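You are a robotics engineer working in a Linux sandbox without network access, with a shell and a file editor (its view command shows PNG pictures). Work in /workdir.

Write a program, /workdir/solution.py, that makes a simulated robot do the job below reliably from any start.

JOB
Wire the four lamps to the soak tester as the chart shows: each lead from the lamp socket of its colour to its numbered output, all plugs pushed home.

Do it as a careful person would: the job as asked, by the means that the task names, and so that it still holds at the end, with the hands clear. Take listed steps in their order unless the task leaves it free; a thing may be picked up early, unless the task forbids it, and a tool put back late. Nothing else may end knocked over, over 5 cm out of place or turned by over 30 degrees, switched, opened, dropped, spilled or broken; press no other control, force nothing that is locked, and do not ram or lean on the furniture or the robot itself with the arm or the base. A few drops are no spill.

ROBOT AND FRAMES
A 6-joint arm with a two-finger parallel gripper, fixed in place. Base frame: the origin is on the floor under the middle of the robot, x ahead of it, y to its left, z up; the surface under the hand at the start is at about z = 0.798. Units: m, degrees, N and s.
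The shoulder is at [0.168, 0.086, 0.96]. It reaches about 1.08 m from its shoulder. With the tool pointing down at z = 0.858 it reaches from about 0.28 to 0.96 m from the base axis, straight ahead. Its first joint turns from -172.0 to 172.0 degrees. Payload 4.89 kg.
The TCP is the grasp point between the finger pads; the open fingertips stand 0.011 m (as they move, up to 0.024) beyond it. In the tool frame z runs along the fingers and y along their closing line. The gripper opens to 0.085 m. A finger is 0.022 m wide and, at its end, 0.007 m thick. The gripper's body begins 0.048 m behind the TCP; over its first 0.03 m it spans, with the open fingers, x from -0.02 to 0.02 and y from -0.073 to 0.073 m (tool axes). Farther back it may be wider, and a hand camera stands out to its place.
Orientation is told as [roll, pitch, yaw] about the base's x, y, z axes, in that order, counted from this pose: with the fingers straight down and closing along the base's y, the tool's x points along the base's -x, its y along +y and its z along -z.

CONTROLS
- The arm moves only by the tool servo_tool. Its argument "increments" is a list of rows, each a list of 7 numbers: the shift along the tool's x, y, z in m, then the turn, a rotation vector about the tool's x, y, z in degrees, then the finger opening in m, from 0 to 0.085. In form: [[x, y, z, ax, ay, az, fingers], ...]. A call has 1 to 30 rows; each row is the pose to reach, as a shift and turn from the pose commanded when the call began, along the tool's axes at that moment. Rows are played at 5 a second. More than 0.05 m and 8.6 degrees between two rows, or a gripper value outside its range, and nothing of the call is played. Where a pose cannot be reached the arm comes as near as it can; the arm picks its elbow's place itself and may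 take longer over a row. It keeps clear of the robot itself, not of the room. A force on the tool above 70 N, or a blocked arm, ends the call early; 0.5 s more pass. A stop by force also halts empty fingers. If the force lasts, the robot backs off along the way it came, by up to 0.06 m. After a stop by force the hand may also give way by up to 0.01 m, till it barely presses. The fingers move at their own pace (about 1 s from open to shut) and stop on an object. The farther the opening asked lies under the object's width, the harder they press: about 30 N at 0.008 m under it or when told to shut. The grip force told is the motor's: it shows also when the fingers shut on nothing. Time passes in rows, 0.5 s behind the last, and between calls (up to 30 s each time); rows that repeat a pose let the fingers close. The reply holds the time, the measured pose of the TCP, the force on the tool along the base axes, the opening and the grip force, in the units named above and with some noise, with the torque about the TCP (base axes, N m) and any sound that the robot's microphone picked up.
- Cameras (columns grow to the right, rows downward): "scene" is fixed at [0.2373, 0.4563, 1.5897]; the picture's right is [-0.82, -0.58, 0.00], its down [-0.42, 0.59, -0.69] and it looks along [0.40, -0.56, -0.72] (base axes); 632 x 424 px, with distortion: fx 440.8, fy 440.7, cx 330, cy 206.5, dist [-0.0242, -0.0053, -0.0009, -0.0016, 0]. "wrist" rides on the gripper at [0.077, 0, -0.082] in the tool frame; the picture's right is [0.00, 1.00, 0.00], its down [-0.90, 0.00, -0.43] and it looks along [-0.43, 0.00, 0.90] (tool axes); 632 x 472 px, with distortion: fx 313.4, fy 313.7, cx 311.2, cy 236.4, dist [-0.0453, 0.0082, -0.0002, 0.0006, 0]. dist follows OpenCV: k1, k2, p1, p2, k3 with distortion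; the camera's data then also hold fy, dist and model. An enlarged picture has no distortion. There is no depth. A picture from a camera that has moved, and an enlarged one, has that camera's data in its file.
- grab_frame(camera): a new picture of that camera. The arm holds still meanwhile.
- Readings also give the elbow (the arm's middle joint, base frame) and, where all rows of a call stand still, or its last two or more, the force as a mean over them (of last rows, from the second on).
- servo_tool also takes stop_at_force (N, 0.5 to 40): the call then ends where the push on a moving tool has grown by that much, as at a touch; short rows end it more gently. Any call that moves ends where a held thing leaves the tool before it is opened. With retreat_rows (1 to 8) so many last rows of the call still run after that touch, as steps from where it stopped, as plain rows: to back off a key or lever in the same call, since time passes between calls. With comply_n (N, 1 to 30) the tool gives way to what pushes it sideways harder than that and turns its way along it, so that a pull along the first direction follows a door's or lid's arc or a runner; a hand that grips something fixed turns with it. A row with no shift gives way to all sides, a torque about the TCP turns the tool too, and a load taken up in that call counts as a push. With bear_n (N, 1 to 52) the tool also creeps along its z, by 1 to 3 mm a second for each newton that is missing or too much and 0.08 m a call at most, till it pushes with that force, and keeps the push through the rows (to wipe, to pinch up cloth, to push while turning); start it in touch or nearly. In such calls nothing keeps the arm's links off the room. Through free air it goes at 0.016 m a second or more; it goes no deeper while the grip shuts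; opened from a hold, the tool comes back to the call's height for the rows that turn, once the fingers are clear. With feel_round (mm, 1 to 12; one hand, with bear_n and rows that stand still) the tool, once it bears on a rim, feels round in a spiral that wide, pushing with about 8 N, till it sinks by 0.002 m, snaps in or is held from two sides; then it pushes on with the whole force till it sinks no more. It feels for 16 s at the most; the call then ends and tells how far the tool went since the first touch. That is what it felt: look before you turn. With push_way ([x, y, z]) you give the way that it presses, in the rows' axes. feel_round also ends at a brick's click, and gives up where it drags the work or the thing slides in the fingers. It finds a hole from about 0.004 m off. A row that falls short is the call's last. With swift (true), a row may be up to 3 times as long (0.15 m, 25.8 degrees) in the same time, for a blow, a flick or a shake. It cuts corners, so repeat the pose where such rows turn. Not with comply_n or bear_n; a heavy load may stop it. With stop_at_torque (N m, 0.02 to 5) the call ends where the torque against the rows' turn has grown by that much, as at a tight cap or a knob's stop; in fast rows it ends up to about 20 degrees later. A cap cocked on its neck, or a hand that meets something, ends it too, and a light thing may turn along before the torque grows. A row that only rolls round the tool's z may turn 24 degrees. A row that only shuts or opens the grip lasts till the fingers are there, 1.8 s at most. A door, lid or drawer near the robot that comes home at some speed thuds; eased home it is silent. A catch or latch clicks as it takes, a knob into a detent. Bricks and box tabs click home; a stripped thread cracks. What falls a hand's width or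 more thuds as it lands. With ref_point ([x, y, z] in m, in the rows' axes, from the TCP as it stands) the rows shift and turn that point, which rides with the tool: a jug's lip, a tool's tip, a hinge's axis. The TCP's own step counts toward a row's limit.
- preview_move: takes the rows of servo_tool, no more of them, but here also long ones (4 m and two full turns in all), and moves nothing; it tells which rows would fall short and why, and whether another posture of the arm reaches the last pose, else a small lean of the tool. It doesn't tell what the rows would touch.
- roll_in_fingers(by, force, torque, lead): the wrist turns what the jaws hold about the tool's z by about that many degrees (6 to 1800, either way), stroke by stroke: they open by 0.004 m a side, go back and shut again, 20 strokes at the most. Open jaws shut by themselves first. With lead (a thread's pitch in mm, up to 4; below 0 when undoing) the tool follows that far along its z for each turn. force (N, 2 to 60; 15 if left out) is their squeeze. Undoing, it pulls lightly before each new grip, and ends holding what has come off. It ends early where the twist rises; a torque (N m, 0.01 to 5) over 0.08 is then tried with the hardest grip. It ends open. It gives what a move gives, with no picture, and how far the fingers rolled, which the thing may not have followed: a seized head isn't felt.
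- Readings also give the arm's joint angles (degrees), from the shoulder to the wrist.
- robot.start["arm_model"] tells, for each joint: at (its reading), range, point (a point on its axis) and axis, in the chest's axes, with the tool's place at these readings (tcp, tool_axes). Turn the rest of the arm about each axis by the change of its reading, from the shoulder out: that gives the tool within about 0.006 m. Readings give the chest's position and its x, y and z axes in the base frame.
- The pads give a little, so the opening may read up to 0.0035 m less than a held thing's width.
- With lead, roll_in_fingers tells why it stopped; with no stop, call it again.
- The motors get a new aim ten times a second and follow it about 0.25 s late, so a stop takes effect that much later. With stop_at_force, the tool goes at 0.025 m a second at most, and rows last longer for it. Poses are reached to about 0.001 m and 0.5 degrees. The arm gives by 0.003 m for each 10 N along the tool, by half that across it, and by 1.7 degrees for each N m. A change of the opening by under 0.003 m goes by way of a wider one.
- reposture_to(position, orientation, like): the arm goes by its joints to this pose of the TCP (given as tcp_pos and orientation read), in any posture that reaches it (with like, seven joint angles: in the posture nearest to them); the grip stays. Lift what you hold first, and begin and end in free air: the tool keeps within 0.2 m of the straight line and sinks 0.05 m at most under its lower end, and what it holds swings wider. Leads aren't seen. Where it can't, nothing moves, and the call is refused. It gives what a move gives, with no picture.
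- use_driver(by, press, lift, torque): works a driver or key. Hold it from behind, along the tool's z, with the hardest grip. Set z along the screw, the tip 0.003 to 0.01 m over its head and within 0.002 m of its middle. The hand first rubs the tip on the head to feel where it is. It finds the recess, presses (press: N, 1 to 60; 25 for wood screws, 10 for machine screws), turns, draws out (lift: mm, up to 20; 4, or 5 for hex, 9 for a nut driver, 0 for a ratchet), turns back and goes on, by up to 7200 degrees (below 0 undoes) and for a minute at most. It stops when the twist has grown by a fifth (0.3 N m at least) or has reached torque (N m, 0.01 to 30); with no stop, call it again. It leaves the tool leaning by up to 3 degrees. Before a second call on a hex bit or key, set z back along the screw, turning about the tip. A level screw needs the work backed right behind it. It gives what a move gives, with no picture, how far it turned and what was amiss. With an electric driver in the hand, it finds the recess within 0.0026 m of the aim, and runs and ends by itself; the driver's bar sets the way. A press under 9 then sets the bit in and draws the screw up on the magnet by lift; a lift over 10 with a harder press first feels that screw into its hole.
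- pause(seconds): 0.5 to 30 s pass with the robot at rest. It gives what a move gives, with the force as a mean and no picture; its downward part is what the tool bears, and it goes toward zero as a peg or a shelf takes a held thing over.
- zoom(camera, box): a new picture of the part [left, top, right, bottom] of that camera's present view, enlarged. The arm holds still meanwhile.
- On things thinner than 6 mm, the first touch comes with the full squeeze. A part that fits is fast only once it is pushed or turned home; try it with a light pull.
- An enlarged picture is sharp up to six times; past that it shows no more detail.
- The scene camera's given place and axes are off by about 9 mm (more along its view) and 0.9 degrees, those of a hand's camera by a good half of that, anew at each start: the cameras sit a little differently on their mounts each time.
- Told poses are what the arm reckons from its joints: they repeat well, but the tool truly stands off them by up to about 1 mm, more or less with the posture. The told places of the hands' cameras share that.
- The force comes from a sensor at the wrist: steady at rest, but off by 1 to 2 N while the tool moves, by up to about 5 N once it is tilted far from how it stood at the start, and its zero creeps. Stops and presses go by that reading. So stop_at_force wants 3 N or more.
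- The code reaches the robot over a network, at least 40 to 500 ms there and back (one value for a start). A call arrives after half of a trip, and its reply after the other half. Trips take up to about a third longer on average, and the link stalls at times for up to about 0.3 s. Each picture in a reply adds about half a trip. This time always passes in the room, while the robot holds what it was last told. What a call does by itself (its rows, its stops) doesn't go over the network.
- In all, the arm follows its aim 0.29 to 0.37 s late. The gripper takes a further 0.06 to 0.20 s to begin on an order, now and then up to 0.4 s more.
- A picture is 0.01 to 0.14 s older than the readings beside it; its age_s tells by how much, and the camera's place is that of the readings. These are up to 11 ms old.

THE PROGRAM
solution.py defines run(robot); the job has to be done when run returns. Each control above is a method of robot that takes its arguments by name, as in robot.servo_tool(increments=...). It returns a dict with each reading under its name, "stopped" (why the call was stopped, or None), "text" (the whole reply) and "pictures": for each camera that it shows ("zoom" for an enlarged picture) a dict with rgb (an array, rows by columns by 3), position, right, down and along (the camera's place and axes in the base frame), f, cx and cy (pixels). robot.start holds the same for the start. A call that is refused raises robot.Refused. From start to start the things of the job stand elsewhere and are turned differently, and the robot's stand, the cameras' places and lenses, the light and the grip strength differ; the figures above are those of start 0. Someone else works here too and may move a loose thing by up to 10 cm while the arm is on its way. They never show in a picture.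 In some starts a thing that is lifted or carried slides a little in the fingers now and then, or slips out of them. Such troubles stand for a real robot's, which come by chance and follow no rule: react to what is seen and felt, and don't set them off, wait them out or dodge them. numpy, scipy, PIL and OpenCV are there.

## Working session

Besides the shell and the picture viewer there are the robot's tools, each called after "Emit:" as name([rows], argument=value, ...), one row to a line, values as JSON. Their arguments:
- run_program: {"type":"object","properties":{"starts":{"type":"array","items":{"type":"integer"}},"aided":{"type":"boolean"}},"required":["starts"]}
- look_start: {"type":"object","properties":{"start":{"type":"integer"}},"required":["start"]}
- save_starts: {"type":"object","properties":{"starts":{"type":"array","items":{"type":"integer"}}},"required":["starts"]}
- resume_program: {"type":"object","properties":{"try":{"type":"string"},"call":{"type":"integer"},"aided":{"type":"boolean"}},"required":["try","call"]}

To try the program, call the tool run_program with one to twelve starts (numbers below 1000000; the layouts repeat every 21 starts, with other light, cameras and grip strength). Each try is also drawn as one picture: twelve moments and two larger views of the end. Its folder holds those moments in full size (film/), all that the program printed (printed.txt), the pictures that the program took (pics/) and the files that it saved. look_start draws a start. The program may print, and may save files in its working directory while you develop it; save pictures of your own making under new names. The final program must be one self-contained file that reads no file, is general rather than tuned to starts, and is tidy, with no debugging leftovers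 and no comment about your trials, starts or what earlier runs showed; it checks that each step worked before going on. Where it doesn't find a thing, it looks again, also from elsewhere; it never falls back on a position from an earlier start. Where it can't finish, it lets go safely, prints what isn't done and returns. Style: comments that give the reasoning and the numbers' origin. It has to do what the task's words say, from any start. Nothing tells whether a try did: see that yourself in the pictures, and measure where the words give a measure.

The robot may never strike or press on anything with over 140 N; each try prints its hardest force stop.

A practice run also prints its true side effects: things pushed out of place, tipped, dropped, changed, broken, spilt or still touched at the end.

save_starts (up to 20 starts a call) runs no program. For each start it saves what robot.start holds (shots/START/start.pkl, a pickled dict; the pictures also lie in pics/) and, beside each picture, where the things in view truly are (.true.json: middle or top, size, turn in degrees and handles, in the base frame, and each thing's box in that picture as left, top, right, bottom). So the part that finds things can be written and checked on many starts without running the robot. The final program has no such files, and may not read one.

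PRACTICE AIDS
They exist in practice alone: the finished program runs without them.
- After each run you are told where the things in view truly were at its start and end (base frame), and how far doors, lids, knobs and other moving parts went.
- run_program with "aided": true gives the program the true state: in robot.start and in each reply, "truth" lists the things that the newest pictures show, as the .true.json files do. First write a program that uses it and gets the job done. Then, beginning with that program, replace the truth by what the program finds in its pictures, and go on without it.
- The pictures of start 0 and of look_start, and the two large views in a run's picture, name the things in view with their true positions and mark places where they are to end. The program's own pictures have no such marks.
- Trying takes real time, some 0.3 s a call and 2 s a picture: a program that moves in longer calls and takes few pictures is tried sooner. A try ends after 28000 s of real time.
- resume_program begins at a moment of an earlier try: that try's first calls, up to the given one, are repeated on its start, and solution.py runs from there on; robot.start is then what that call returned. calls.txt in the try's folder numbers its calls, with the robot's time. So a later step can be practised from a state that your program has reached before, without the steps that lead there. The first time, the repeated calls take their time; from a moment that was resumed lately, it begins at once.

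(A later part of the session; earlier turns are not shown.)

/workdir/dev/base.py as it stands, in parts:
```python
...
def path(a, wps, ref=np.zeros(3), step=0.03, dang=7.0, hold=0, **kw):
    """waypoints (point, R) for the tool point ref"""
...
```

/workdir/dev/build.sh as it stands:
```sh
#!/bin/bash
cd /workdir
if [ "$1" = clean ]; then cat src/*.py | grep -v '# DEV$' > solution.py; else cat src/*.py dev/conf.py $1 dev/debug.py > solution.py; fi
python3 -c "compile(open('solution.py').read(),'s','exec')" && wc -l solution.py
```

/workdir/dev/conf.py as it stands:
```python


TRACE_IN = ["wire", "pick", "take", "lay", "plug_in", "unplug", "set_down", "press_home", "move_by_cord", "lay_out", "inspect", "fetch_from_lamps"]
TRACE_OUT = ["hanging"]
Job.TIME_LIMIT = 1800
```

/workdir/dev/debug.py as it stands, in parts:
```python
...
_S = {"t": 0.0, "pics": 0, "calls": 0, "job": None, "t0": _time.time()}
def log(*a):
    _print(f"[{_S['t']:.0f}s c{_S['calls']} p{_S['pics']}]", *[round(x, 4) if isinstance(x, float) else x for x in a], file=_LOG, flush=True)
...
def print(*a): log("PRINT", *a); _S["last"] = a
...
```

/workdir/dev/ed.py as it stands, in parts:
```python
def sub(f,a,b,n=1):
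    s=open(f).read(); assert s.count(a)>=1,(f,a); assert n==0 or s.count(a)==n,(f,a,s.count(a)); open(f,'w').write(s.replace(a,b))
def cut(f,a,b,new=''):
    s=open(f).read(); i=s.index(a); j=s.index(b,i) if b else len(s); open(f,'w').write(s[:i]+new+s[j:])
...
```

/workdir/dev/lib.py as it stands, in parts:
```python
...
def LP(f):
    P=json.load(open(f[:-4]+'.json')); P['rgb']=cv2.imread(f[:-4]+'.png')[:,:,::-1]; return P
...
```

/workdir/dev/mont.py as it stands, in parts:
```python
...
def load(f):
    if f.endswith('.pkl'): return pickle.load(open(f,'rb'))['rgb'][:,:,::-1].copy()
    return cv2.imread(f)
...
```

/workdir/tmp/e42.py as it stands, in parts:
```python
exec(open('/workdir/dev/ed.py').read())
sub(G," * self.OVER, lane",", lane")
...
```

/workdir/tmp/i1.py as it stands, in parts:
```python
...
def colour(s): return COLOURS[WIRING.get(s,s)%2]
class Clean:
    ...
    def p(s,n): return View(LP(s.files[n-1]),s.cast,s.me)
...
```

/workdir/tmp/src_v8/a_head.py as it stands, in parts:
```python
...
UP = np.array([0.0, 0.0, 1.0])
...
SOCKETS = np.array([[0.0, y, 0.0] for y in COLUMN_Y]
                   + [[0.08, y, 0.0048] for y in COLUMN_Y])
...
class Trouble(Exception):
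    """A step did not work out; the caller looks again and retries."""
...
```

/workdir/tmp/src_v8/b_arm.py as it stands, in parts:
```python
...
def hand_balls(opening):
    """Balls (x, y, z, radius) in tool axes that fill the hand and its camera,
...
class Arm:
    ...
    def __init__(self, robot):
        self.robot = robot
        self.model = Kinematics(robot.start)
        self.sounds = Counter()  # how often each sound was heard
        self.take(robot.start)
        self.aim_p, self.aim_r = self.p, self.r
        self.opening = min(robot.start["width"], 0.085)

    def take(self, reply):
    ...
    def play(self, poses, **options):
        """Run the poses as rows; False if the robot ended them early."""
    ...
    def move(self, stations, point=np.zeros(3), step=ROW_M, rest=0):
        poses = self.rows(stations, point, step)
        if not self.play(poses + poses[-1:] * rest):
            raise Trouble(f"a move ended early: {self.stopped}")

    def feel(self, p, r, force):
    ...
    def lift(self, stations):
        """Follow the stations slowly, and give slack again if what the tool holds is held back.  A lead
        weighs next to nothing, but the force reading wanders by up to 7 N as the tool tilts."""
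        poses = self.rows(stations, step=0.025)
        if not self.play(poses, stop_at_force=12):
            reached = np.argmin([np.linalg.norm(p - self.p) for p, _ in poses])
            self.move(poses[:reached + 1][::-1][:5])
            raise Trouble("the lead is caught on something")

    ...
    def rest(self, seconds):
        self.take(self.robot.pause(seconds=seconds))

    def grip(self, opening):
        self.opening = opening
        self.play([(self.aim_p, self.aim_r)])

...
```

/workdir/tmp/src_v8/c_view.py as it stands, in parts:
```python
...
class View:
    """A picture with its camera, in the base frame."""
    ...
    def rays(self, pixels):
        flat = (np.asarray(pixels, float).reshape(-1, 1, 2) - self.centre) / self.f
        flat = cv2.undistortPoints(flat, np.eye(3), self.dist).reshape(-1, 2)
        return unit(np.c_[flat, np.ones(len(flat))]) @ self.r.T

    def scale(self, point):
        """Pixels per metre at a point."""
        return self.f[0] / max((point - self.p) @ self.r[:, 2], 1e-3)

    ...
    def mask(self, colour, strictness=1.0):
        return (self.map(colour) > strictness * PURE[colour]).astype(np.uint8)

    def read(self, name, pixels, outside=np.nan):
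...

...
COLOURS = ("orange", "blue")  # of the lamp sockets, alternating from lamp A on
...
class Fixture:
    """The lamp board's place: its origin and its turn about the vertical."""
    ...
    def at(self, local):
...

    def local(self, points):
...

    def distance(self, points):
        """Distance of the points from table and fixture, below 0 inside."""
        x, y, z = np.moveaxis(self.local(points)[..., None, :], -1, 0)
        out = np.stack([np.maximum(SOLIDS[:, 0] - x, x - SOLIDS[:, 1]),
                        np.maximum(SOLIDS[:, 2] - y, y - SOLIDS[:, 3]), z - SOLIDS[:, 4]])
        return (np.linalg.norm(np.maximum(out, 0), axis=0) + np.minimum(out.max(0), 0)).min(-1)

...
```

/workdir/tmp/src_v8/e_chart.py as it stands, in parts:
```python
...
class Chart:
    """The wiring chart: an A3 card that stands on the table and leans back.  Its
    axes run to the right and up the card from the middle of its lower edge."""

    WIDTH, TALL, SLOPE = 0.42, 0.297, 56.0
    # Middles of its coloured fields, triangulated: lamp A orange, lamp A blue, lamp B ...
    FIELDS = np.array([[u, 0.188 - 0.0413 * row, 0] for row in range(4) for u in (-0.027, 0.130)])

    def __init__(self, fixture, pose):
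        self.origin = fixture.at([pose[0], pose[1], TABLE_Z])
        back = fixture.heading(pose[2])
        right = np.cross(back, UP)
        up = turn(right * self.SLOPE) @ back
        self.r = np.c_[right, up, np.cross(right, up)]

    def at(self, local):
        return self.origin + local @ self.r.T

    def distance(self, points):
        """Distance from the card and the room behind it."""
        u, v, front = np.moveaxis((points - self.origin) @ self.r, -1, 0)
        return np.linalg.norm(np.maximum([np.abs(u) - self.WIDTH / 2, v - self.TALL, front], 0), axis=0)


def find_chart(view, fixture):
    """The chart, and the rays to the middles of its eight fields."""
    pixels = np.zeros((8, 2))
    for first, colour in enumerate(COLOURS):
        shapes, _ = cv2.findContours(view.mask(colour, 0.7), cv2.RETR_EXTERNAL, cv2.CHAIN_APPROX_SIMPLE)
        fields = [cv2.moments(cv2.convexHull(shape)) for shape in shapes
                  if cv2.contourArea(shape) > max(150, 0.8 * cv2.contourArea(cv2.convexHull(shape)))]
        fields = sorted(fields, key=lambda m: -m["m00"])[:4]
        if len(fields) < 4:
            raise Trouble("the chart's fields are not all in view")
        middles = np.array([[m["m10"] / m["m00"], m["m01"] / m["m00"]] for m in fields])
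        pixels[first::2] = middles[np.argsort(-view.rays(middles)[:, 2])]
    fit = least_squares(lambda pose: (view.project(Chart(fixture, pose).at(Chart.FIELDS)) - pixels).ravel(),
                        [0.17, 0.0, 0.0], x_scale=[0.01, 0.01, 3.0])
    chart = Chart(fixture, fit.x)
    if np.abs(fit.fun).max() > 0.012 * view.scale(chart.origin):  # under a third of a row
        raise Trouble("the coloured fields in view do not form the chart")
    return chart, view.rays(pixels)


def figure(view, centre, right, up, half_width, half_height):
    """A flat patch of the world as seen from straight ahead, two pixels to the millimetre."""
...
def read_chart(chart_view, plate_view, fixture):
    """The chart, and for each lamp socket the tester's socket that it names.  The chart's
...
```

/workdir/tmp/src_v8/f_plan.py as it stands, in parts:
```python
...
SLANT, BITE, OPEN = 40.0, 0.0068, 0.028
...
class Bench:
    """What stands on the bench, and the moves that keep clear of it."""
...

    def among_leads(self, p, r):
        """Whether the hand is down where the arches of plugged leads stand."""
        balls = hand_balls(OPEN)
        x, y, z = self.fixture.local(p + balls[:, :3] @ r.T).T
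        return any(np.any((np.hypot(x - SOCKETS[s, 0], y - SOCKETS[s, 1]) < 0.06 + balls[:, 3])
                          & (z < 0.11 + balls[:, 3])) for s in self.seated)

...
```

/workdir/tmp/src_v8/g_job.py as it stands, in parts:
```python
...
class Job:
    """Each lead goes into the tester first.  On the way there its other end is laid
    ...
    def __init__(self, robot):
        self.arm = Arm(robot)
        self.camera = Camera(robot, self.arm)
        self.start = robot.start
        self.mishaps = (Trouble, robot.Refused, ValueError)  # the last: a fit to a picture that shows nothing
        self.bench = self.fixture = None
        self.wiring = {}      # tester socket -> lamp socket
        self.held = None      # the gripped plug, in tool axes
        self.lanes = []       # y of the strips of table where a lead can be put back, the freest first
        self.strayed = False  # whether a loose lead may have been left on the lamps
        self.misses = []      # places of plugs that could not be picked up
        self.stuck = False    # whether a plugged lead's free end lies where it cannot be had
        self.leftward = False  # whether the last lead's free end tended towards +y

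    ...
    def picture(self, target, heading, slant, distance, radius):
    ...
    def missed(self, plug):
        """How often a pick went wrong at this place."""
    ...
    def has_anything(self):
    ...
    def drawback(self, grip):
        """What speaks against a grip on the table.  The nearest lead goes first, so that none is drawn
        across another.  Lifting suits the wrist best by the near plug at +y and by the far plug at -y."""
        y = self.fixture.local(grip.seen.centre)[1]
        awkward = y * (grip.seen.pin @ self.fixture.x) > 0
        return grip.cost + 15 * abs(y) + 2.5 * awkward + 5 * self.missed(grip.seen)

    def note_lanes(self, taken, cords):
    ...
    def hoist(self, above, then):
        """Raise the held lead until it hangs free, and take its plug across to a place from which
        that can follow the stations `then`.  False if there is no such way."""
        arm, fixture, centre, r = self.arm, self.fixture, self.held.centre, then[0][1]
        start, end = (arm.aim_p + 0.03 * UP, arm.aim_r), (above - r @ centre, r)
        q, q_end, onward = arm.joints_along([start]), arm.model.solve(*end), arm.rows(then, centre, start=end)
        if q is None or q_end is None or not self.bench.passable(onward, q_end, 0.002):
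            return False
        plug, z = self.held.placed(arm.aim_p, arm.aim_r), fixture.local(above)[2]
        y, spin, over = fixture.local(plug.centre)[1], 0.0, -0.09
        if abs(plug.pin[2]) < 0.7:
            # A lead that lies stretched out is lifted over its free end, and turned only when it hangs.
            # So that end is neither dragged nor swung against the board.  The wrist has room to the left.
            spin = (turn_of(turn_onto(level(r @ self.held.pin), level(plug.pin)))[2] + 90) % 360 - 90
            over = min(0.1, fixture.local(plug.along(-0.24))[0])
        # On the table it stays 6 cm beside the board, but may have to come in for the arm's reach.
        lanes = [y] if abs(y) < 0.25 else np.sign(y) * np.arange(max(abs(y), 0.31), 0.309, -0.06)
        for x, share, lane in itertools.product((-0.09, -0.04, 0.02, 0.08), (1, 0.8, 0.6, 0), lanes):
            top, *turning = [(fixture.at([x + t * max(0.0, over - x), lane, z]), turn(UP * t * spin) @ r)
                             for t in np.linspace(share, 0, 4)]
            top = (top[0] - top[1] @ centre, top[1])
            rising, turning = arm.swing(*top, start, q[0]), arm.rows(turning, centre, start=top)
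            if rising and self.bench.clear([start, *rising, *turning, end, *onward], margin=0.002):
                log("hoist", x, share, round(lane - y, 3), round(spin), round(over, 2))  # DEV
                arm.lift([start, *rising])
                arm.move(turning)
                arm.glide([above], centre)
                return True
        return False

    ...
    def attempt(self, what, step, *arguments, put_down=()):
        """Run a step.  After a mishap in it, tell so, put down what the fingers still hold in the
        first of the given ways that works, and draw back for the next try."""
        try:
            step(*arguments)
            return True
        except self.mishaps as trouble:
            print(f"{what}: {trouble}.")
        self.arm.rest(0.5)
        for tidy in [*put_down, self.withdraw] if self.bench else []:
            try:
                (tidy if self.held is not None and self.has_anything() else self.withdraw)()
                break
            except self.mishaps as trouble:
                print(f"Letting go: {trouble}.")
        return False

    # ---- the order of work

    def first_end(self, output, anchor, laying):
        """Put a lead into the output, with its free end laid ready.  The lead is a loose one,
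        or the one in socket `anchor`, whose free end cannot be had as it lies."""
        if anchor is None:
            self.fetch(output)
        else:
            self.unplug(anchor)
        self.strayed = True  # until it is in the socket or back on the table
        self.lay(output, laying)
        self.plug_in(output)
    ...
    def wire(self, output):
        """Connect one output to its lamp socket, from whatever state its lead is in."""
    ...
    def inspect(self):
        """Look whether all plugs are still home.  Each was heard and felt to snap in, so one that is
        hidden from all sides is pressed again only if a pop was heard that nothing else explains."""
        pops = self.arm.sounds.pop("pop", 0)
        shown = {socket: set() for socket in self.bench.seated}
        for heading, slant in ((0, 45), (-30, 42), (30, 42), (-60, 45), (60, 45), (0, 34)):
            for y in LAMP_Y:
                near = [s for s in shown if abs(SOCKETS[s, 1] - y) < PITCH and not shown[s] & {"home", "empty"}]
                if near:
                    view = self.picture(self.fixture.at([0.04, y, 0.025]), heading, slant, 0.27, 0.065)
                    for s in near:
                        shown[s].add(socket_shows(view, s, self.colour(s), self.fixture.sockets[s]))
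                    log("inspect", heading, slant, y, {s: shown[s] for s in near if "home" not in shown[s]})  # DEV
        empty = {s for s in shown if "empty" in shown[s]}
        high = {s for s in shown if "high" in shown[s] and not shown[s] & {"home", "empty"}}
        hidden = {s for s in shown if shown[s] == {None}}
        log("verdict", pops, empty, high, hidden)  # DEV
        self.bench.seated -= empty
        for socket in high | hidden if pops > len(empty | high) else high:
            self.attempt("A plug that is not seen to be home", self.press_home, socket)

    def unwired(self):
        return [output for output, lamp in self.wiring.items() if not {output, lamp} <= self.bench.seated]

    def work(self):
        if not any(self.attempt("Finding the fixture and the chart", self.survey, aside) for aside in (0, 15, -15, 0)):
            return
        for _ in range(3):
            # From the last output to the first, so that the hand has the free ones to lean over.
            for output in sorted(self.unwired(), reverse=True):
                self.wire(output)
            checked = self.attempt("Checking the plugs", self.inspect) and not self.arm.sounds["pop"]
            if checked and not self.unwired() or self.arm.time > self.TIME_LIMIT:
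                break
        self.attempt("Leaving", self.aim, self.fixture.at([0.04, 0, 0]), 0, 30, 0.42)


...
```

View /workdir/tmp/m.png

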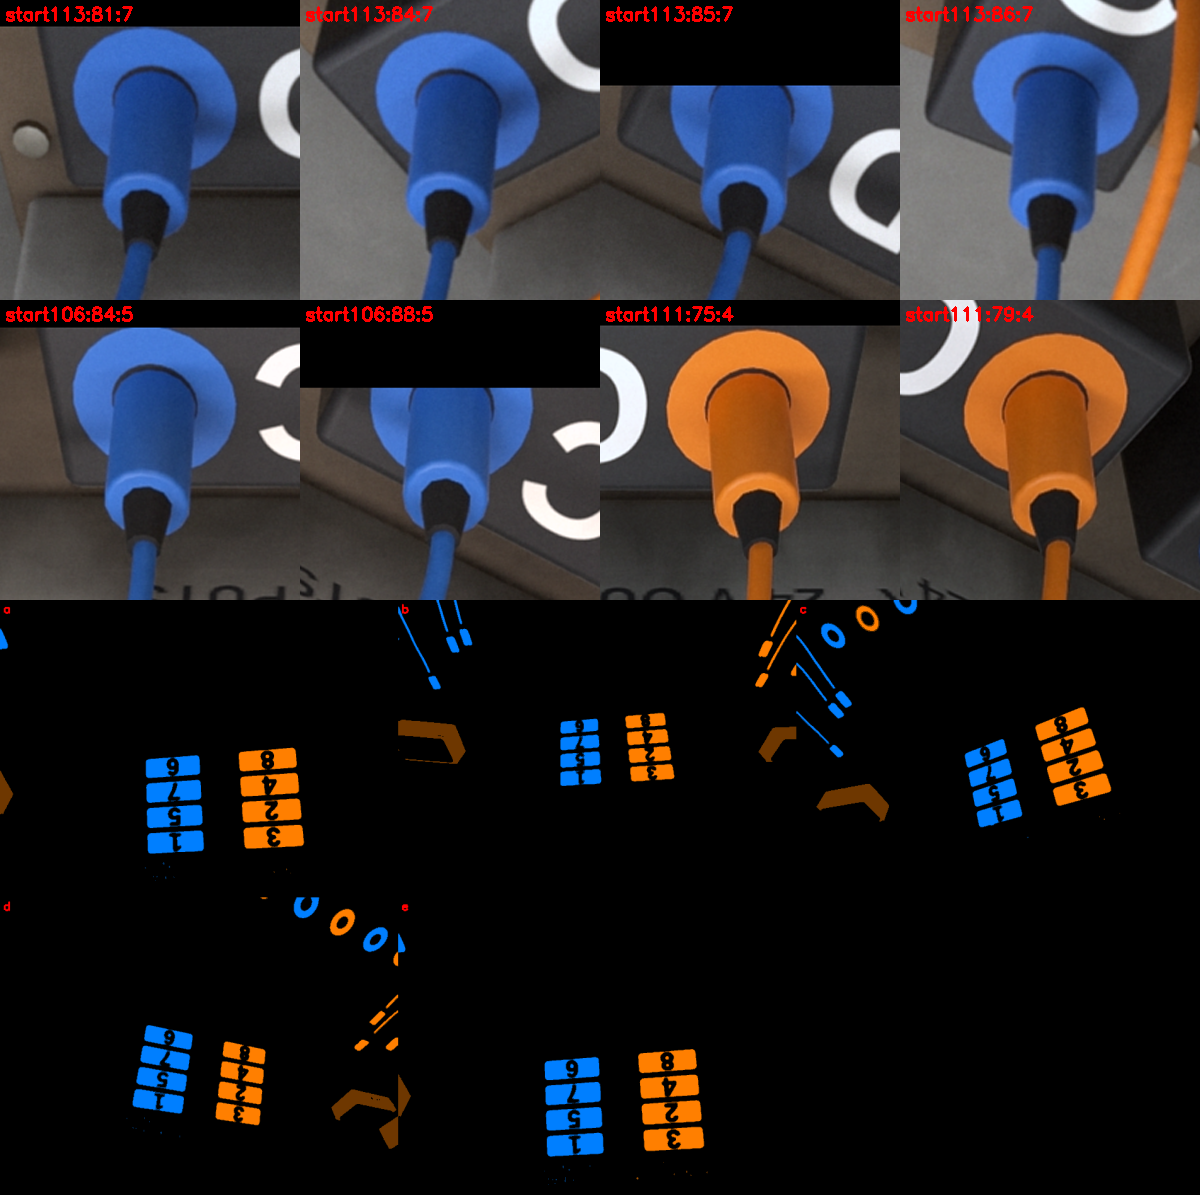

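```bash
cd /workdir; cat dev/debug.py; grep -l "def run\|Job.work\|Job.survey" dev/e*.py; cat dev/e22.py | head -40
```

```text
# ======== development tracing (not part of the final program)
import time as _time
np.set_printoptions(precision=3, suppress=True, linewidth=200)
_S = {"t": 0.0, "pics": 0, "calls": 0, "job": None, "t0": _time.time()}
def log(*a):
    _print(f"[{_S['t']:.0f}s c{_S['calls']} p{_S['pics']}]", *[round(x, 4) if isinstance(x, float) else x for x in a], file=_LOG, flush=True)
import builtins as _b
_print = _b.print; _LOG = open("log.txt", "w")
def print(*a): log("PRINT", *a); _S["last"] = a
class _Robot:
    def __init__(self, robot): self._r = robot; self.start = robot.start; self.Refused = robot.Refused
    def __getattr__(self, name):
        def call(**kw):
            reply = getattr(self._r, name)(**kw)
            _S["reply"] = reply if name != "preview_move" else _S.get("reply"); _S["calls"] += 1; _S["t"] = reply.get("time_s", _S["t"]); _S["pics"] += len(reply.get("pictures") or {})
            if reply.get("stopped"): log("STOP", reply["stopped"])
            if "out of reach" in reply["text"]: log("REACH", [l for l in reply["text"].splitlines() if "reach" in l])
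            if "would fall short" in reply: log("PREVIEW", reply["would fall short"][:150])
            for line in reply["text"].splitlines():
                if any(w in line for w in ("sound", "click", "thud", "heard")): log("SOUND", line[:200])
            return reply
        return call
def _show(x):
    f = _S["job"].fixture
    if isinstance(x, Grip): return f"Grip(c={f.local(x.plug.centre)} pin={x.plug.pin @ f.r} cost={x.cost:.1f} held={x.held.centre*1e3} {np.degrees(np.arccos(x.held.pin[2])):.0f})"
    if isinstance(x, Plug): return f"Plug(c={f.local(x.centre)} pin={x.pin @ f.r} s={x.support:.2f})"
    if isinstance(x, np.ndarray) and x.size > 9 or isinstance(x, View) or callable(x): return "."
    if isinstance(x, (list, tuple)): return "[" + " ".join(_show(y) for y in x) + "]"
    return str(x)
def truth_of(colour):
    f = _S["job"].fixture; out = []
    for t in _S["reply"].get("truth", []):
        c = f.local(t["centre"]) if "centre" in t else None
        if colour + " plug" in t["name"] and abs(c[1]) < 0.26 and np.linalg.norm(SOCKETS + [0, 0, 0.013] - c, axis=1).min() > 0.008:
            out.append(f"TRUE c={c} yaw={(t['yaw'] - 90 - f.pose[3]) % 360:.0f} tilt={t['tilt']}")
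    return out
def truth_near(c):
    f = _S["job"].fixture
    return [f"TRUE c={f.local(t['centre'])} yaw={(t['yaw'] - 90 - f.pose[3]) % 180:.0f} tilt={t['tilt']}" for t in _S["reply"].get("truth", []) if "plug" in t["name"] and np.linalg.norm(t["centre"] - c) < 0.03]
def _trace(name, result=False):
    inner = getattr(Job, name)
    def outer(self, *a, **k):
        _S["job"] = self
        if not result: log(">", name, *[_show(x) for x in a])
        out = inner(self, *a, **k)
        if result: log("<", name, _show(out))
        return out
    setattr(Job, name, outer)
for _n in TRACE_IN: _trace(_n)
for _n in TRACE_OUT: _trace(_n, True)
_read = Job.read
def _read2(self, v):
    _S["job"] = self
    log("CAL", list(np.round(self.fixture.pose, 5).tolist()), list(np.round(self.camera.mount_error, 5).tolist()), self.camera.cast.tolist())
    _read(self, v)
    log("CHART", self.wiring, self.fixture.local(self.bench.chart.origin), np.degrees(np.arcsin(self.bench.chart.r[:, 0] @ self.fixture.x)))
Job.read = _read2
_run = run
def run(robot):
    try: _run(_Robot(robot))
    finally: log("END real", round(_time.time() - _S["t0"])); _print(*_S.get("last", ""))
dev/e1.py
dev/e10.py
dev/e11.py
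dev/e12.py
dev/e13.py
dev/e14.py
dev/e16.py
dev/e2.py
dev/e21.py
dev/e22.py
dev/e3.py
dev/e4.py
dev/e5.py
dev/e6.py
dev/e7.py
dev/e8.py
dev/e9.py

Job.HANG_HEADINGS = (-152, -138, -124, -109)
_h = Job.hoist
def _hoist(self, *a):
    play = Arm.play; robot = self.arm.robot
    sc = View(robot.start["pictures"]["scene"])
    def part(s, poses, **o):
        for lo, hi in ((0, 18), (18, 19), (19, 20)):
            ok = play(s, poses[lo:hi])
            _print(hi, len(poses), ok, s.force, s.width, s.stopped)
            u = sc.project(self.fixture.at([-0.05, 0.23, 0.02])); robot.zoom(camera="scene", box=[int(v) for v in (max(0,u[0]-70), max(0,u[1]-55), max(0,u[0]-70)+140, max(0,u[1]-55)+110)])
            robot.grab_frame(camera="wrist")
        raise SystemError
    Arm.play = part
    try: return _h(self, *a)
    finally: Arm.play = play
Job.hoist = _hoist
_w = Job.work
def _work(self):
    try: _w(self)
    except SystemError: pass
Job.work = _work
```

```bash
cd /workdir; python3 - <<'E'
exec(open('dev/ed.py').read())
E_='/workdir/src/e_chart.py'
cut(E_,"def find_chart(view, fixture):","    fit = least_squares(lambda pose","""def field_middles(view, colour):
    \"\"\"The middles of the chart's four fields of a colour, from the top down.  A blurred figure may cut
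    into its field, so each patch is taken by its hull; cardboard is too pale to fill one.\"\"\"
    pure, fields = view.mask(colour), []
    for shape in cv2.findContours(view.mask(colour, 0.7), cv2.RETR_EXTERNAL, cv2.CHAIN_APPROX_SIMPLE)[0]:
        hull = cv2.convexHull(shape)
        if cv2.contourArea(hull) > 150 and pure[cv2.fillPoly(np.zeros_like(pure), [hull], 1) > 0].mean() > 0.5:
            fields.append(cv2.moments(hull))
    if len(fields) < 4:
        raise Trouble("the chart's fields are not all in view")
    fields = sorted(fields, key=lambda m: -m["m00"])[:4]
    middles = np.array([[m["m10"] / m["m00"], m["m01"] / m["m00"]] for m in fields])
    return middles[np.argsort(-view.rays(middles)[:, 2])]


def find_chart(view, fixture):
    \"\"\"The chart, and the rays to the middles of its eight fields.\"\"\"
    pixels = np.stack([field_middles(view, colour) for colour in COLOURS], axis=1).reshape(8, 2)
""")
E
cat dev/ed.py; sed -n 25,60p src/e_chart.py
```

```text
def sub(f,a,b,n=1):
    s=open(f).read(); assert s.count(a)>=1,(f,a); assert n==0 or s.count(a)==n,(f,a,s.count(a)); open(f,'w').write(s.replace(a,b))
def cut(f,a,b,new=''):
    s=open(f).read(); i=s.index(a); j=s.index(b,i) if b else len(s); open(f,'w').write(s[:i]+new+s[j:])
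A,B,C,D,E,F,G=['/workdir/src/'+n for n in ('a_head.py','b_arm.py','c_view.py','d_plug.py','e_chart.py','f_plan.py','g_job.py')]
        u, v, front = np.moveaxis((points - self.origin) @ self.r, -1, 0)
        return np.linalg.norm(np.maximum([np.abs(u) - self.WIDTH / 2, v - self.TALL, front], 0), axis=0)


def field_middles(view, colour):
    """The middles of the chart's four fields of a colour, from the top down.  A blurred figure may cut
    into its field, so each patch is taken by its hull; cardboard is too pale to fill one."""
    pure, fields = view.mask(colour), []
    for shape in cv2.findContours(view.mask(colour, 0.7), cv2.RETR_EXTERNAL, cv2.CHAIN_APPROX_SIMPLE)[0]:
        hull = cv2.convexHull(shape)
        if cv2.contourArea(hull) > 150 and pure[cv2.fillPoly(np.zeros_like(pure), [hull], 1) > 0].mean() > 0.5:
            fields.append(cv2.moments(hull))
    if len(fields) < 4:
        raise Trouble("the chart's fields are not all in view")
    fields = sorted(fields, key=lambda m: -m["m00"])[:4]
    middles = np.array([[m["m10"] / m["m00"], m["m01"] / m["m00"]] for m in fields])
    return middles[np.argsort(-view.rays(middles)[:, 2])]


def find_chart(view, fixture):
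    """The chart, and the rays to the middles of its eight fields."""
    pixels = np.stack([field_middles(view, colour) for colour in COLOURS], axis=1).reshape(8, 2)
    fit = least_squares(lambda pose: (view.project(Chart(fixture, pose).at(Chart.FIELDS)) - pixels).ravel(),
                        [0.17, 0.0, 0.0], x_scale=[0.01, 0.01, 3.0])
    chart = Chart(fixture, fit.x)
    if np.abs(fit.fun).max() > 0.012 * view.scale(chart.origin):  # under a third of a row
        raise Trouble("the coloured fields in view do not form the chart")
    return chart, view.rays(pixels)


def figure(view, centre, right, up, half_width, half_height):
    """A flat patch of the world as seen from straight ahead, two pixels to the millimetre."""
    u, v = np.meshgrid(np.arange(-half_width, half_width, 5e-4), np.arange(half_height, -half_height, -5e-4))
    patch = view.sample("grey", centre + u[..., None] * right + v[..., None] * up, 0.0)
    return cv2.GaussianBlur(patch.astype(np.float32), (0, 0), 1.2)
```

```bash
cd /workdir; python3 - <<'E'
exec(open('dev/ed.py').read())
sub(B,"""        self.sounds = Counter()  # how often each sound was heard
""","""        self.sounds = Counter()  # how often each sound was heard
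        self.jolts = []          # places where a move that should have been free was stopped
""")
sub(B,"""        if not self.play(poses + poses[-1:] * rest):
            raise""","""        if not self.play(poses + poses[-1:] * rest):
            self.jolts.append(self.p)
            raise""")
sub(B,"""        if not self.play(poses, stop_at_force=12):
""","""        if not self.play(poses, stop_at_force=12):
            self.jolts.append(self.p)
""")
sub(B,"the lead is caught on something","the hand or the lead is caught on something")
sub(F,'''    def among_leads(self, p, r):
        """Whether the hand is down where the arches of plugged leads stand."""
        balls = hand_balls(OPEN)
        x, y, z = self.fixture.local(p + balls[:, :3] @ r.T).T
        return any(np.any((np.hypot(x - SOCKETS[s, 0], y - SOCKETS[s, 1]) < 0.06 + balls[:, 3])
''','''    def among_leads(self, p, r, span=0.06):
        """Whether the hand is down where the arches of plugged leads stand, within `span` of their sockets."""
        balls = hand_balls(OPEN)
        x, y, z = self.fixture.local(p + balls[:, :3] @ r.T).T
        return any(np.any((np.hypot(x - SOCKETS[s, 0], y - SOCKETS[s, 1]) < span + balls[:, 3])
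''')
sub(G,"""        self.misses = []      # places of plugs that could not be picked up
""","""        self.misses = []      # places of plugs that could not be picked up
        self.tugged = set()   # sockets whose plug may have been pulled at
""")
sub(G,'''        across another.  Lifting suits the wrist best by the near plug at +y and by the far plug at -y."""
''','''        across another.  Lifting suits the wrist best by the near plug at +y and by the far plug at -y.
        But the last output's arch hangs out 9 cm over the table there, and could hook on the camera."""
''')
sub(G,"""        return grip.cost + 15 * abs(y) + 2.5 * awkward + 5 * self.missed(grip.seen)
""","""        hooking = self.bench.among_leads(grip.p, grip.r, 0.1)
        return grip.cost + 15 * abs(y) + 2.5 * awkward + 5 * self.missed(grip.seen) + 6 * hooking
""")
sub(G,"""        # On the table it stays 6 cm beside the board, but may have to come in for the arm's reach.
        lanes = [y] if abs(y) < 0.25 else np.sign(y) * np.arange(max(abs(y), 0.31), 0.309, -0.06)
""","""        # On the table it stays 6 cm beside the board, and 10 cm where the arches hang out, as far as the arm reaches.
        beside = 0.31 if y > 0 else 0.35
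        lanes = [y] if abs(y) < 0.25 else np.sign(y) * np.arange(max(abs(y), beside), 0.309, -0.04)
""")
sub(G,"""        self.arm.rest(0.5)
        for tidy in [*put_down, self.withdraw] if self.bench else []:
            try:
                (tidy if self.held is not None and self.has_anything() else self.withdraw)()
                break
            except self.mishaps as trouble:
                print(f"Letting go: {trouble}.")
        return False
""","""        self.arm.rest(0.5)
        for tidy in [*put_down, self.withdraw] if self.bench else []:
            try:
                (tidy if self.held is not None and self.has_anything() else self.withdraw)()
                break
            except self.mishaps as trouble:
                print(f"Letting go: {trouble}.")
        self.note_tugs()
        return False

    def note_tugs(self):
        \"\"\"A cord that holds the hand back can draw its plugs up by 2 mm, which makes no pop and looks
        like a plug that merely leans.  So the leads within reach of a jolt are pressed again at the end.\"\"\"
        while self.arm.jolts:
            place = self.arm.jolts.pop()
            for lead in self.wiring.items():
                arch = self.fixture.at(SOCKETS[list(lead)].mean(0) + 0.06 * UP)
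                if np.linalg.norm(arch - place) < 0.18:  # half the arch's span, and the hand up to its camera
                    self.tugged |= self.bench.seated.intersection(lead)
""")
sub(G,"""        self.bench.seated -= empty
        for socket in high | hidden if pops > len(empty | high) else high:
            self.attempt("A plug that is not seen to be home", self.press_home, socket)
""","""        self.bench.seated -= empty
        doubtful = high | self.tugged | (hidden if pops > len(empty | high) else set())
        self.tugged = set()
        for socket in sorted(doubtful & self.bench.seated):
            self.attempt("A plug that may not be home", self.press_home, socket)
""")
sub(G,"""            checked = self.attempt("Checking the plugs", self.inspect) and not self.arm.sounds["pop"]
            if checked and not self.unwired() or self.arm.time > self.TIME_LIMIT:
""","""            checked = self.attempt("Checking the plugs", self.inspect)
            if checked and not (self.arm.sounds["pop"] or self.tugged or self.unwired()) or self.arm.time > self.TIME_LIMIT:
""")
E
dev/build.sh clean; python3 dev/lint.py
cat > tmp/i5.py <<'E'
exec(open('/workdir/tmp/i1.py').read().split("if __name__")[0])
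from collections import Counter
res=Counter()
for d in sorted(glob.glob('/workdir/runs/03[067]_*')):
    d=os.path.basename(d)
    try: R=Clean(d)
    except Exception as e: print(d,'cal',e); continue
    plate=R.p(5)
    zs=[n for n in range(6,17) if 'zoom' in R.files[n-1]][:1] if '110' not in d else [6,7,8,9,15]
    out=[]
    for n in zs:
      for blur in (0,1.2,2.2):
        P=LP(R.files[n-1])
        if blur: P['rgb']=cv2.GaussianBlur(np.ascontiguousarray(P['rgb']),(0,0),blur)
        v=View(P,R.cast,R.me)
        try:
            c,o=read_chart(v,plate,R.fx); r='ok' if o==[10,8,9,12,11,14,15,13] else 'WRONG'
        except Trouble as t: r=str(t)[4:20]
        res[blur,r]+=1; out.append(r)
    if set(out)!={'ok'}: print(d,out)
print(res)
E
time python3 tmp/i5.py
```

```text
1893 solution.py
long 1879 124
030_start23 ['ok', 'ok', 'coloured fields ']
030_start24 ['ok', 'ok', 'coloured fields ']
030_start27 ['ok', 'ok', 'coloured fields ']
030_start29 ['ok', 'ok', 'coloured fields ']
030_start35 ['ok', 'ok', 'coloured fields ']
030_start38 ['ok', 'ok', 'coloured fields ']
030_start39 ['ok', 'coloured fields ', 'coloured fields ']
030_start40 ['ok', 'ok', 'coloured fields ']
030_start51 ['ok', 'ok', 'coloured fields ']
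036_start26 ['ok', 'ok', 'coloured fields ']
036_start30 ['ok', 'ok', 'coloured fields ']
036_start31 ['ok', 'ok', 'coloured fields ']
036_start32 ['ok', 'ok', 'coloured fields ']
036_start37 ['ok', 'ok', 'coloured fields ']
036_start45 ['ok', 'ok', 'coloured fields ']
036_start54 ['ok', 'ok', 'coloured fields ']
036_start58 ['ok', 'ok', 'coloured fields ']
037_start105 ['ok', 'ok', 'coloured fields ']
037_start106 ['ok', 'ok', 'coloured fields ']
037_start108 ['ok', 'ok', 'coloured fields ']
037_start109 ['ok', 'ok', 'coloured fields ']
037_start110 ['ok', 'coloured fields ', 'coloured fields ', 'coloured fields ', 'coloured fields ', 'coloured fields ', 'coloured fields ', 'coloured fields ', 'coloured fields ', 'coloured fields ', 'coloured fields ', 'coloured fields ', 'ok', 'coloured fields ', 'coloured fields ']
037_start111 ['ok', 'ok', 'coloured fields ']
037_start112 ['ok', 'ok', 'coloured fields ']
037_start113 ['ok', 'coloured fields ', 'coloured fields ']
037_start114 ['ok', 'ok', 'coloured fields ']
037_start20 ['ok', 'ok', 'coloured fields ']
Counter({(0, 'ok'): 37, (1.2, 'ok'): 33, (2.2, 'coloured fields '): 31, (2.2, 'ok'): 9, (1.2, 'coloured fields '): 7, (0, 'coloured fields '): 3})
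real	0m26.215s
user	0m26.005s
sys	0m0.484s
```

```bash
cd /workdir; cat > tmp/i6.py <<'E'
exec(open('/workdir/tmp/i1.py').read().split("if __name__")[0])
for d in ('037_start105','037_start107','037_start110','037_start115','037_start20','036_start25'):
    R=Clean(d); v=R.p(6); chart,rays=find_chart(v,R.fx); n=chart.r[:,2]; out=[]
    for c in COLOURS:
        px=np.argwhere(cv2.morphologyEx(v.mask(c),cv2.MORPH_OPEN,np.ones((3,3))))[:,::-1]; ry=v.rays(px)
        q=((v.p+ry*((chart.origin-v.p)@n/(ry@n))[:,None])-chart.origin)@chart.r
        q=q[(abs(q[:,0]-Chart.FIELDS[COLOURS.index(c),0])<0.07)&(q[:,1]>0.03)&(q[:,1]<0.213)]
        out+=[q[:,0].min(),q[:,0].max(),q[:,1].min(),q[:,1].max()]
    print(d,R.fx.local(chart.origin),np.round(np.array(out)*1e3,1),v.scale(chart.origin))
E
python3 tmp/i6.py; sed -n 60,90p src/e_chart.py
```

```text
037_start105 [ 0.1755  0.0177 -0.0561] [-79.1  17.6  46.2 208.5  84.2 179.8  45.9 207.9] 1026.8310382072132
037_start107 [ 0.1818  0.0014 -0.0561] [-79.9  17.8  45.8 209.1  83.3 180.5  45.2 208.8] 1011.0326092361503
037_start110 [ 0.2251  0.0423 -0.0561] [-77.   18.9  45.8 208.6  85.7 181.1  45.8 208.4] 940.7612782231039
037_start115 [ 0.2107 -0.07   -0.0561] [-77.3  19.1  44.  208.9  84.8 181.6  45.9 209.6] 965.934914374347
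037_start20 [ 0.1733  0.0323 -0.0561] [-78.1  19.5  45.3 209.1  85.6 182.2  46.1 208.6] 1034.5145135917926
036_start25 [ 0.2172 -0.0034 -0.0561] [-79.8  17.8  45.2 209.6  83.5 180.9  44.8 209.3] 954.9774883317781


def read_chart(chart_view, plate_view, fixture):
    """The chart, and for each lamp socket the tester's socket that it names.  The chart's
    white figures are matched with the black ones on the plate behind the outputs."""
    chart, rays = find_chart(chart_view, fixture)
    right, up, normal = chart.r.T
    middles = chart_view.p + rays * ((chart.origin - chart_view.p) @ normal / (rays @ normal))[:, None]
    numbers = [figure(plate_view, fixture.at([0.108, y, 0.026]), -fixture.y, UP, 0.022, 0.023) for y in COLUMN_Y]
    match = np.zeros((8, 8))
    for size in (0.8, 0.87, 0.94, 1.01):  # the chart's figures are about a tenth smaller
        for lamp, middle in enumerate(middles):
            written = -figure(chart_view, middle, right * size, up * size, 0.015, 0.0165)
            match[lamp] = np.maximum(match[lamp], [cv2.matchTemplate(number, written, cv2.TM_CCOEFF_NORMED).max()
                                                   for number in numbers])
    _, outputs = linear_sum_assignment(-match)
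    if match[range(8), outputs].min() < 0.7 or (match.argmax(1) != outputs).sum() > 1:
        raise Trouble("the chart's figures are not clear")
    return chart, [8 + int(output) for output in outputs]
```

```bash
cd /workdir; python3 - <<'E'
exec(open('dev/ed.py').read())
cut(E,"    # Middles of its coloured fields","    def __init__","""    # Its orange and its blue fields each form a block of four rows, lamp A at the top.
    # These are the blocks' left, bottom, right and top edges, triangulated.
    BLOCKS = np.array([[-0.0785, 0.0455, 0.0185, 0.209], [0.0845, 0.0455, 0.181, 0.209]])

""")
sub(E,'''    def distance(self, points):
        """Distance from the card''','''    def bounds(self, view, pixels):
        """The left, bottom, right and top edge on the card of what shows at these pixels."""
        rays, eye = view.rays(pixels) @ self.r, (view.p - self.origin) @ self.r
        flat = eye[:2] - rays[:, :2] * eye[2] / rays[:, 2:]
        return np.r_[flat.min(0), flat.max(0)]

    def distance(self, points):
        """Distance from the card''')
cut(E,"def field_middles","def figure(",'''def block_outline(view, colour, scale):
    """The outline of the largest patch of a colour.  Small print and cords, under 5 mm thick,
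    are wiped out first; then the figures and the gaps between the fields are filled."""
    mask = view.mask(colour)
    for operation, size in ((cv2.MORPH_OPEN, 0.005), (cv2.MORPH_CLOSE, 0.015)):
        mask = cv2.morphologyEx(mask, operation, np.ones([int(size * scale) | 1] * 2, np.uint8))
    shapes, _ = cv2.findContours(mask, cv2.RETR_EXTERNAL, cv2.CHAIN_APPROX_SIMPLE)
    if not shapes:
        raise Trouble("the chart is not in view")
    return cv2.convexHull(max(shapes, key=cv2.contourArea))[:, 0]


def find_chart(view, fixture):
    """The chart, and the middles of its eight fields in the order of the lamp sockets."""
    guess = [0.17, 0.0, 0.0]  # just behind the tester
    outlines = [block_outline(view, colour, view.scale(Chart(fixture, guess).origin)) for colour in COLOURS]

    def blocks(pose):
        return np.array([Chart(fixture, pose).bounds(view, pixels) for pixels in outlines])

    fit = least_squares(lambda pose: (blocks(pose) - Chart.BLOCKS).ravel(), guess, x_scale=[0.01, 0.01, 3.0])
    if np.abs(fit.fun).max() > 0.012:  # under a third of a row
        raise Trouble("the coloured patches in view do not form the chart")
    chart = Chart(fixture, fit.x)
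    return chart, chart.at(np.array([[(left + right) / 2, top - (top - bottom) * (row + 0.5) / 4, 0]
                                     for row in range(4) for left, bottom, right, top in blocks(fit.x)]))


''')
sub(E,"""    chart, rays = find_chart(chart_view, fixture)
    right, up, normal = chart.r.T
    middles = chart_view.p + rays * ((chart.origin - chart_view.p) @ normal / (rays @ normal))[:, None]
""","""    chart, middles = find_chart(chart_view, fixture)
    right, up, _ = chart.r.T
""")
sub(G,"""            checked = self.attempt("Checking the plugs", self.inspect)
            if checked and not (self.arm.sounds["pop"] or self.tugged or self.unwired()) or self.arm.time > self.TIME_LIMIT:
""","""            checked = self.attempt("Checking the plugs", self.inspect) and not (self.arm.sounds["pop"] or self.tugged)
            if checked and not self.unwired() or self.arm.time > self.TIME_LIMIT:
""")
E
dev/build.sh clean; python3 dev/lint.py; sed -i "s/    out=\[\]/    out=[]; pos=[]/; s/else 'WRONG'/else 'WRONG'; pos.append(R.fx.local(c.origin)[:2])/; s/    if set(out)!={'ok'}: print(d,out)/    if set(out)!={'ok'} or '037' in d: print(d,out,np.round(pos[0],3),np.round(np.ptp(pos,axis=0),3))/" tmp/i5.py; time python3 tmp/i5.py
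```

```text
1901 solution.py
037_start105 ['ok', 'ok', 'ok'] [0.176 0.018] [0. 0.]
037_start106 ['ok', 'ok', 'ok'] [0.223 0.116] [0. 0.]
037_start107 ['ok', 'ok', 'ok'] [0.182 0.002] [0. 0.]
037_start108 ['ok', 'ok', 'ok'] [0.184 0.125] [0. 0.]
037_start109 ['ok', 'ok', 'ok'] [ 0.216 -0.002] [0. 0.]
037_start110 ['ok', 'ok', 'ok', 'ok', 'ok', "chart's figures ", 'ok', 'ok', 'ok', 'ok', 'ok', "chart's figures ", 'ok', 'ok', 'ok'] [0.225 0.042] [0.004 0.008]
037_start111 ['ok', 'ok', 'ok'] [0.229 0.006] [0.    0.001]
037_start112 ['ok', 'ok', 'ok'] [0.218 0.015] [0. 0.]
037_start113 ['ok', 'ok', 'ok'] [0.228 0.007] [0. 0.]
037_start114 ['ok', 'ok', 'ok'] [0.219 0.118] [0. 0.]
037_start115 ['ok', 'ok', 'ok'] [ 0.21  -0.071] [0. 0.]
037_start20 ['ok', 'ok', 'ok'] [0.173 0.031] [0.    0.001]
Counter({(0, 'ok'): 40, (1.2, 'ok'): 40, (2.2, 'ok'): 38, (2.2, "chart's figures "): 2})
real	0m39.465s
user	0m38.783s
sys	0m0.535s
```

```bash
cd /workdir; cat dev/e21.py; echo ------; cat dev/e16.py | head -50; echo -----; cat dev/e14.py | head -40; grep -n "arm_model" dev/*.py | head
```

```text
import pickle
def run(robot):
    first = pickle.load(open("/workdir/shots/33/start.pkl", "rb"))
    now = robot.start
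    class R: 
        start = first; Refused = robot.Refused
        def __getattr__(s, n): return getattr(robot, n)
    j = Job(R()); j.arm.take(now); a = j.arm
    j.place(Fixture(np.array([0.59503, -0.15973, 0.79495, -0.0329]))); fx = j.fixture
    j.wiring = {10:0, 8:1, 9:2, 12:3, 11:4, 14:5, 15:6, 13:7}
    g = Grip(Plug(fx.at([-0.107,0.286,-0.0486]), fx.r @ [-0.987,-0.162,0]), UP)
    a.aim_p, a.aim_r, a.opening = a.p, g.r, 0.0
    j.held = g.held; j.HANG_HEADINGS = (-152, -138, -124, -109)
    play = Arm.play
    sc = View(first["pictures"]["scene"])
    def slow(s, poses, **o):
        for lo, hi in ((0, 8), (8, 12), (12, 15), (15, 17), (17, 19), (19, 20), (20, 21), (21, 22), (22, 24)):
            ok = play(s, poses[lo:hi])
            print(hi, ok, s.force, s.width, s.stopped)
            u = sc.project(s.p - 0.03 * UP); robot.zoom(camera="scene", box=[int(v) for v in (max(0,u[0]-90), max(0,u[1]-70), max(0,u[0]-90)+180, max(0,u[1]-70)+140)])
            robot.grab_frame(camera="wrist")
        raise SystemError
    Arm.play = slow
    try: j.lay(15, 0)
    except SystemError: pass
------


def scene_zoom(self, point, half=0.16):
    v = View(self.start["pictures"]["scene"]); c = v.project(point); s = min(half * v.scale(point), 210)
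    w, h = s * 1.49, s
    x0, y0 = np.clip(c[0] - w, 0, 632 - 2 * w), np.clip(c[1] - h, 0, 424 - 2 * h)
    self.arm.robot.zoom(camera="scene", box=[int(x0), int(y0), int(x0 + 2 * w), int(y0 + 2 * h)])

def stations_for(self, target, hang, socket, final, mode, radii):
    mouth = self.fixture.sockets[socket]
    u = level(target - mouth); h = level(final[:, 2])
    full = -(np.degrees(np.arctan2(np.cross(u, h)[2], u @ h)) % 360)
    down, end = target - 0.002 * UP + (PLUG_HALF + PIN) * UP - hang, mouth + 0.06 * UP
    first = unit(down - target); sweep = turn_of(turn_onto(first, unit(end - target)))
    spin = {"P": (1, 1, 1, 0.5, 0), "S": (0,) * 5, "H": (0.5, 0.5, 0.5, 0.25, 0)}[mode]
    places = [down] + [target + r * turn(sweep * s) @ first for s, r in zip((0.25, 0.5, 0.75), radii)] + [end]
    return [(p, turn(np.cross(UP, u) * lean) @ turn(UP * full * w) @ final) for p, lean, w in zip(places, (32, 32, 30, 25, 0), spin)]

VARS = [(m, x, rad) for m in "PSH" for x in (-0.16, -0.135) for rad in ((0.25, 0.262, 0.265), (0.243, 0.248, 0.25))]
def trial(self, socket, var, film):
    arm, fx, centre = self.arm, self.fixture, self.held.centre
    mode, x, radii = var
    ly = min(LAMP_Y, key=lambda y: abs(y - SOCKETS[socket, 1])); target = fx.at([x, ly, STRIP_Z])
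    final = self.plugging_axes(socket)[0]
    hang = 0.058 * level(target - fx.sockets[socket]) - 0.21 * UP
    st = stations_for(self, target, hang, socket, final, mode, radii)
    if not self.hoist(np.r_[st[0][0][:2], fx.pose[2] + self.CARRY_Z], st):
        log("NOWAY", socket, var); return
    arm.rest(6.0)
    if not self.has_plug(): raise Trouble("slipped")
    h = self.hanging(self.colour(socket), hang)
    log("HANG", mode, h @ fx.r, hang @ fx.r)
    (down, _), *circle = stations_for(self, target, h, socket, final, mode, radii)
    arm.glide([down + 0.02 * UP, down], centre, step=0.012)
    if not self.bench.clear(circle, centre, margin=0.001):
        log("NOTCLEAR", socket, var); return
    mid = fx.at([-0.06, ly, 0.08])
    if film:
        scene_zoom(self, mid); log("film", 0, truth_of(self.colour(socket)))
        for i, s in enumerate(circle):
            arm.move([s], centre, step=0.02); scene_zoom(self, mid); log("film", i + 1, truth_of(self.colour(socket)))
    else:
        arm.move(circle, centre, step=0.02)
    arm.move([(fx.sockets[socket] + 0.003 * UP, final)], self.held.tip, step=0.015, rest=3)
    scene_zoom(self, mid); log("RESULT", socket, var, ly, truth_of(self.colour(socket)))
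    arm.move([(fx.sockets[socket] + 0.10 * UP, final)], self.held.tip, step=0.03)

def work(self):
    self.survey(0)
    k = int(abs(self.start["tcp_pos"][0]) * 1e4)
-----


def scene_zoom(self, point, half=0.19):
    v = View(self.start["pictures"]["scene"]); c = v.project(point); s = half * v.scale(point)
    w, h = s * 1.49, s
    x0, y0 = np.clip(c[0] - w, 0, 632 - 2 * w), np.clip(c[1] - h, 0, 424 - 2 * h)
    self.arm.robot.zoom(camera="scene", box=[int(x0), int(y0), int(x0 + 2 * w), int(y0 + 2 * h)])
_go = Job.go
def go2(self, stations, point=np.zeros(3), step=Arm.ROW_M):
    if not getattr(self, "film", False) or len(stations) != 4: return _go(self, stations, point, step)
    mid = self.fixture.at([-0.06, -0.18, 0.11])
    scene_zoom(self, mid); self.camera.look(); log("film0", truth_of("blue"))
    for i, s in enumerate(stations):
        _go(self, [s], point, step); scene_zoom(self, mid); self.camera.look(); log("film", i + 1, truth_of("blue"))
Job.go = go2
_hanging = Job.hanging
def hanging2(self, colour, hang):
    scene_zoom(self, self.fixture.at([-0.1, -0.18, 0.17]))
    h = _hanging(self, colour, hang); log("HANG", h @ self.fixture.r, hang @ self.fixture.r, truth_of("blue")); return h
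Job.hanging = hanging2
def work(self):
    self.survey(0); self.film = True
    self.attempt("a", self.first_end, 15, None, 0, put_down=self.lay_out)
    self.picture(self.fixture.at([-0.07, -0.21, STRIP_Z]), 0, 10, 0.33, 0.15); log("RESULT", truth_of("blue"))
    if 15 in self.bench.seated:
        self.attempt("b", self.first_end, 15, 15, 0, put_down=self.lay_out)
        self.picture(self.fixture.at([-0.07, -0.21, STRIP_Z]), 0, 10, 0.33, 0.15); log("RESULT", truth_of("blue"))
    self.film = False
    if 15 in self.bench.seated:
        self.attempt("c", self.press_home, 15)
        self.unplug(15); self.attempt("d", self.lay_out)
        self.aim(self.table_places("blue")[0], -90, 18, 0.35); self.camera.look(); log("LAID", self.lanes[:3])
Job.work = work
dev/e13.py:17:    pickle.dump((robot.start["arm_model"], out), open("probe.pkl", "wb"))
```

Emit:
save_starts(starts=[114])

```text
shots/114: start.pkl, pics/000_scene.true.json, pics/000_wrist.true.json
```

```bash
cd /workdir; python3 - <<'E' > dev/e23.py
import sys,io
exec(open('/workdir/tmp/i1.py').read().split("if __name__")[0])
R=Clean('037_start114')
print(f'''
import pickle
OLD = True
def heights(self):
    f = self.fixture; out = {{}}
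    for y in (0.15, 0.0, -0.15):
        self.picture(f.at([0.04, y, 0.025]), 0, 30, 0.27, 0.065)
        for t in _S["reply"].get("truth", []):
            if "plug" in t["name"]:
                d = np.linalg.norm(f.sockets + 0.013 * UP - t["centre"], axis=1)
                if d.min() < 0.01: out[int(d.argmin())] = (round(float(t["centre"][2]) * 1e3, 1), t["tilt"])
    log("HEIGHTS", sorted(out.items()))
def run(robot):
    first = pickle.load(open("/workdir/shots/114/start.pkl", "rb"))
    now = robot.start
    class R:
        start = first; Refused = robot.Refused
        def __getattr__(s, n): return getattr(robot, n)
    j = Job(R()); j.arm.take(now); a = j.arm; _S["job"] = j
    a.aim_p, a.aim_r, a.opening = a.p, a.r, 0.0
    j.place(Fixture(np.array({R.fx.pose.tolist()}))); j.camera.mount_error = np.array({R.me.tolist()})
    j.bench.chart = Chart(j.fixture, [0.219, 0.118, 0.0])
    j.wiring = {{10:0, 8:1, 9:2, 12:3, 11:4, 14:5, 15:6, 13:7}}
    j.bench.seated = set(range(16)) - {{8, 1}}
    if OLD:
        al = Bench.among_leads
        Bench.among_leads = lambda s, p, r, span=0.06: span < 0.09 and al(s, p, r)
    j.wire(8)
    log("TUGGED", j.tugged); heights(j)
    if not OLD: j.tugged = set(range(16))
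    j.attempt("check", j.inspect); heights(j)
    log("AFTER", j.tugged, j.arm.sounds, j.unwired())
    j.attempt("Leaving", j.aim, j.fixture.at([0.04, 0, 0]), 0, 30, 0.42)
''')
E
cat dev/e23.py | grep -n "place(" ; dev/build.sh dev/e23.py
```

```text
21:    j.place(Fixture(np.array([0.37927470812971553, -0.5342886507943382, 0.7954515210601041, -45.05114335021941]))); j.camera.mount_error = np.array([0.003010768083964602, -0.0034225019990495433, 0.002919589200995585, -0.7836919717842642, 0.8781325979356429, 0.6995893199922385])
2018 solution.py
```

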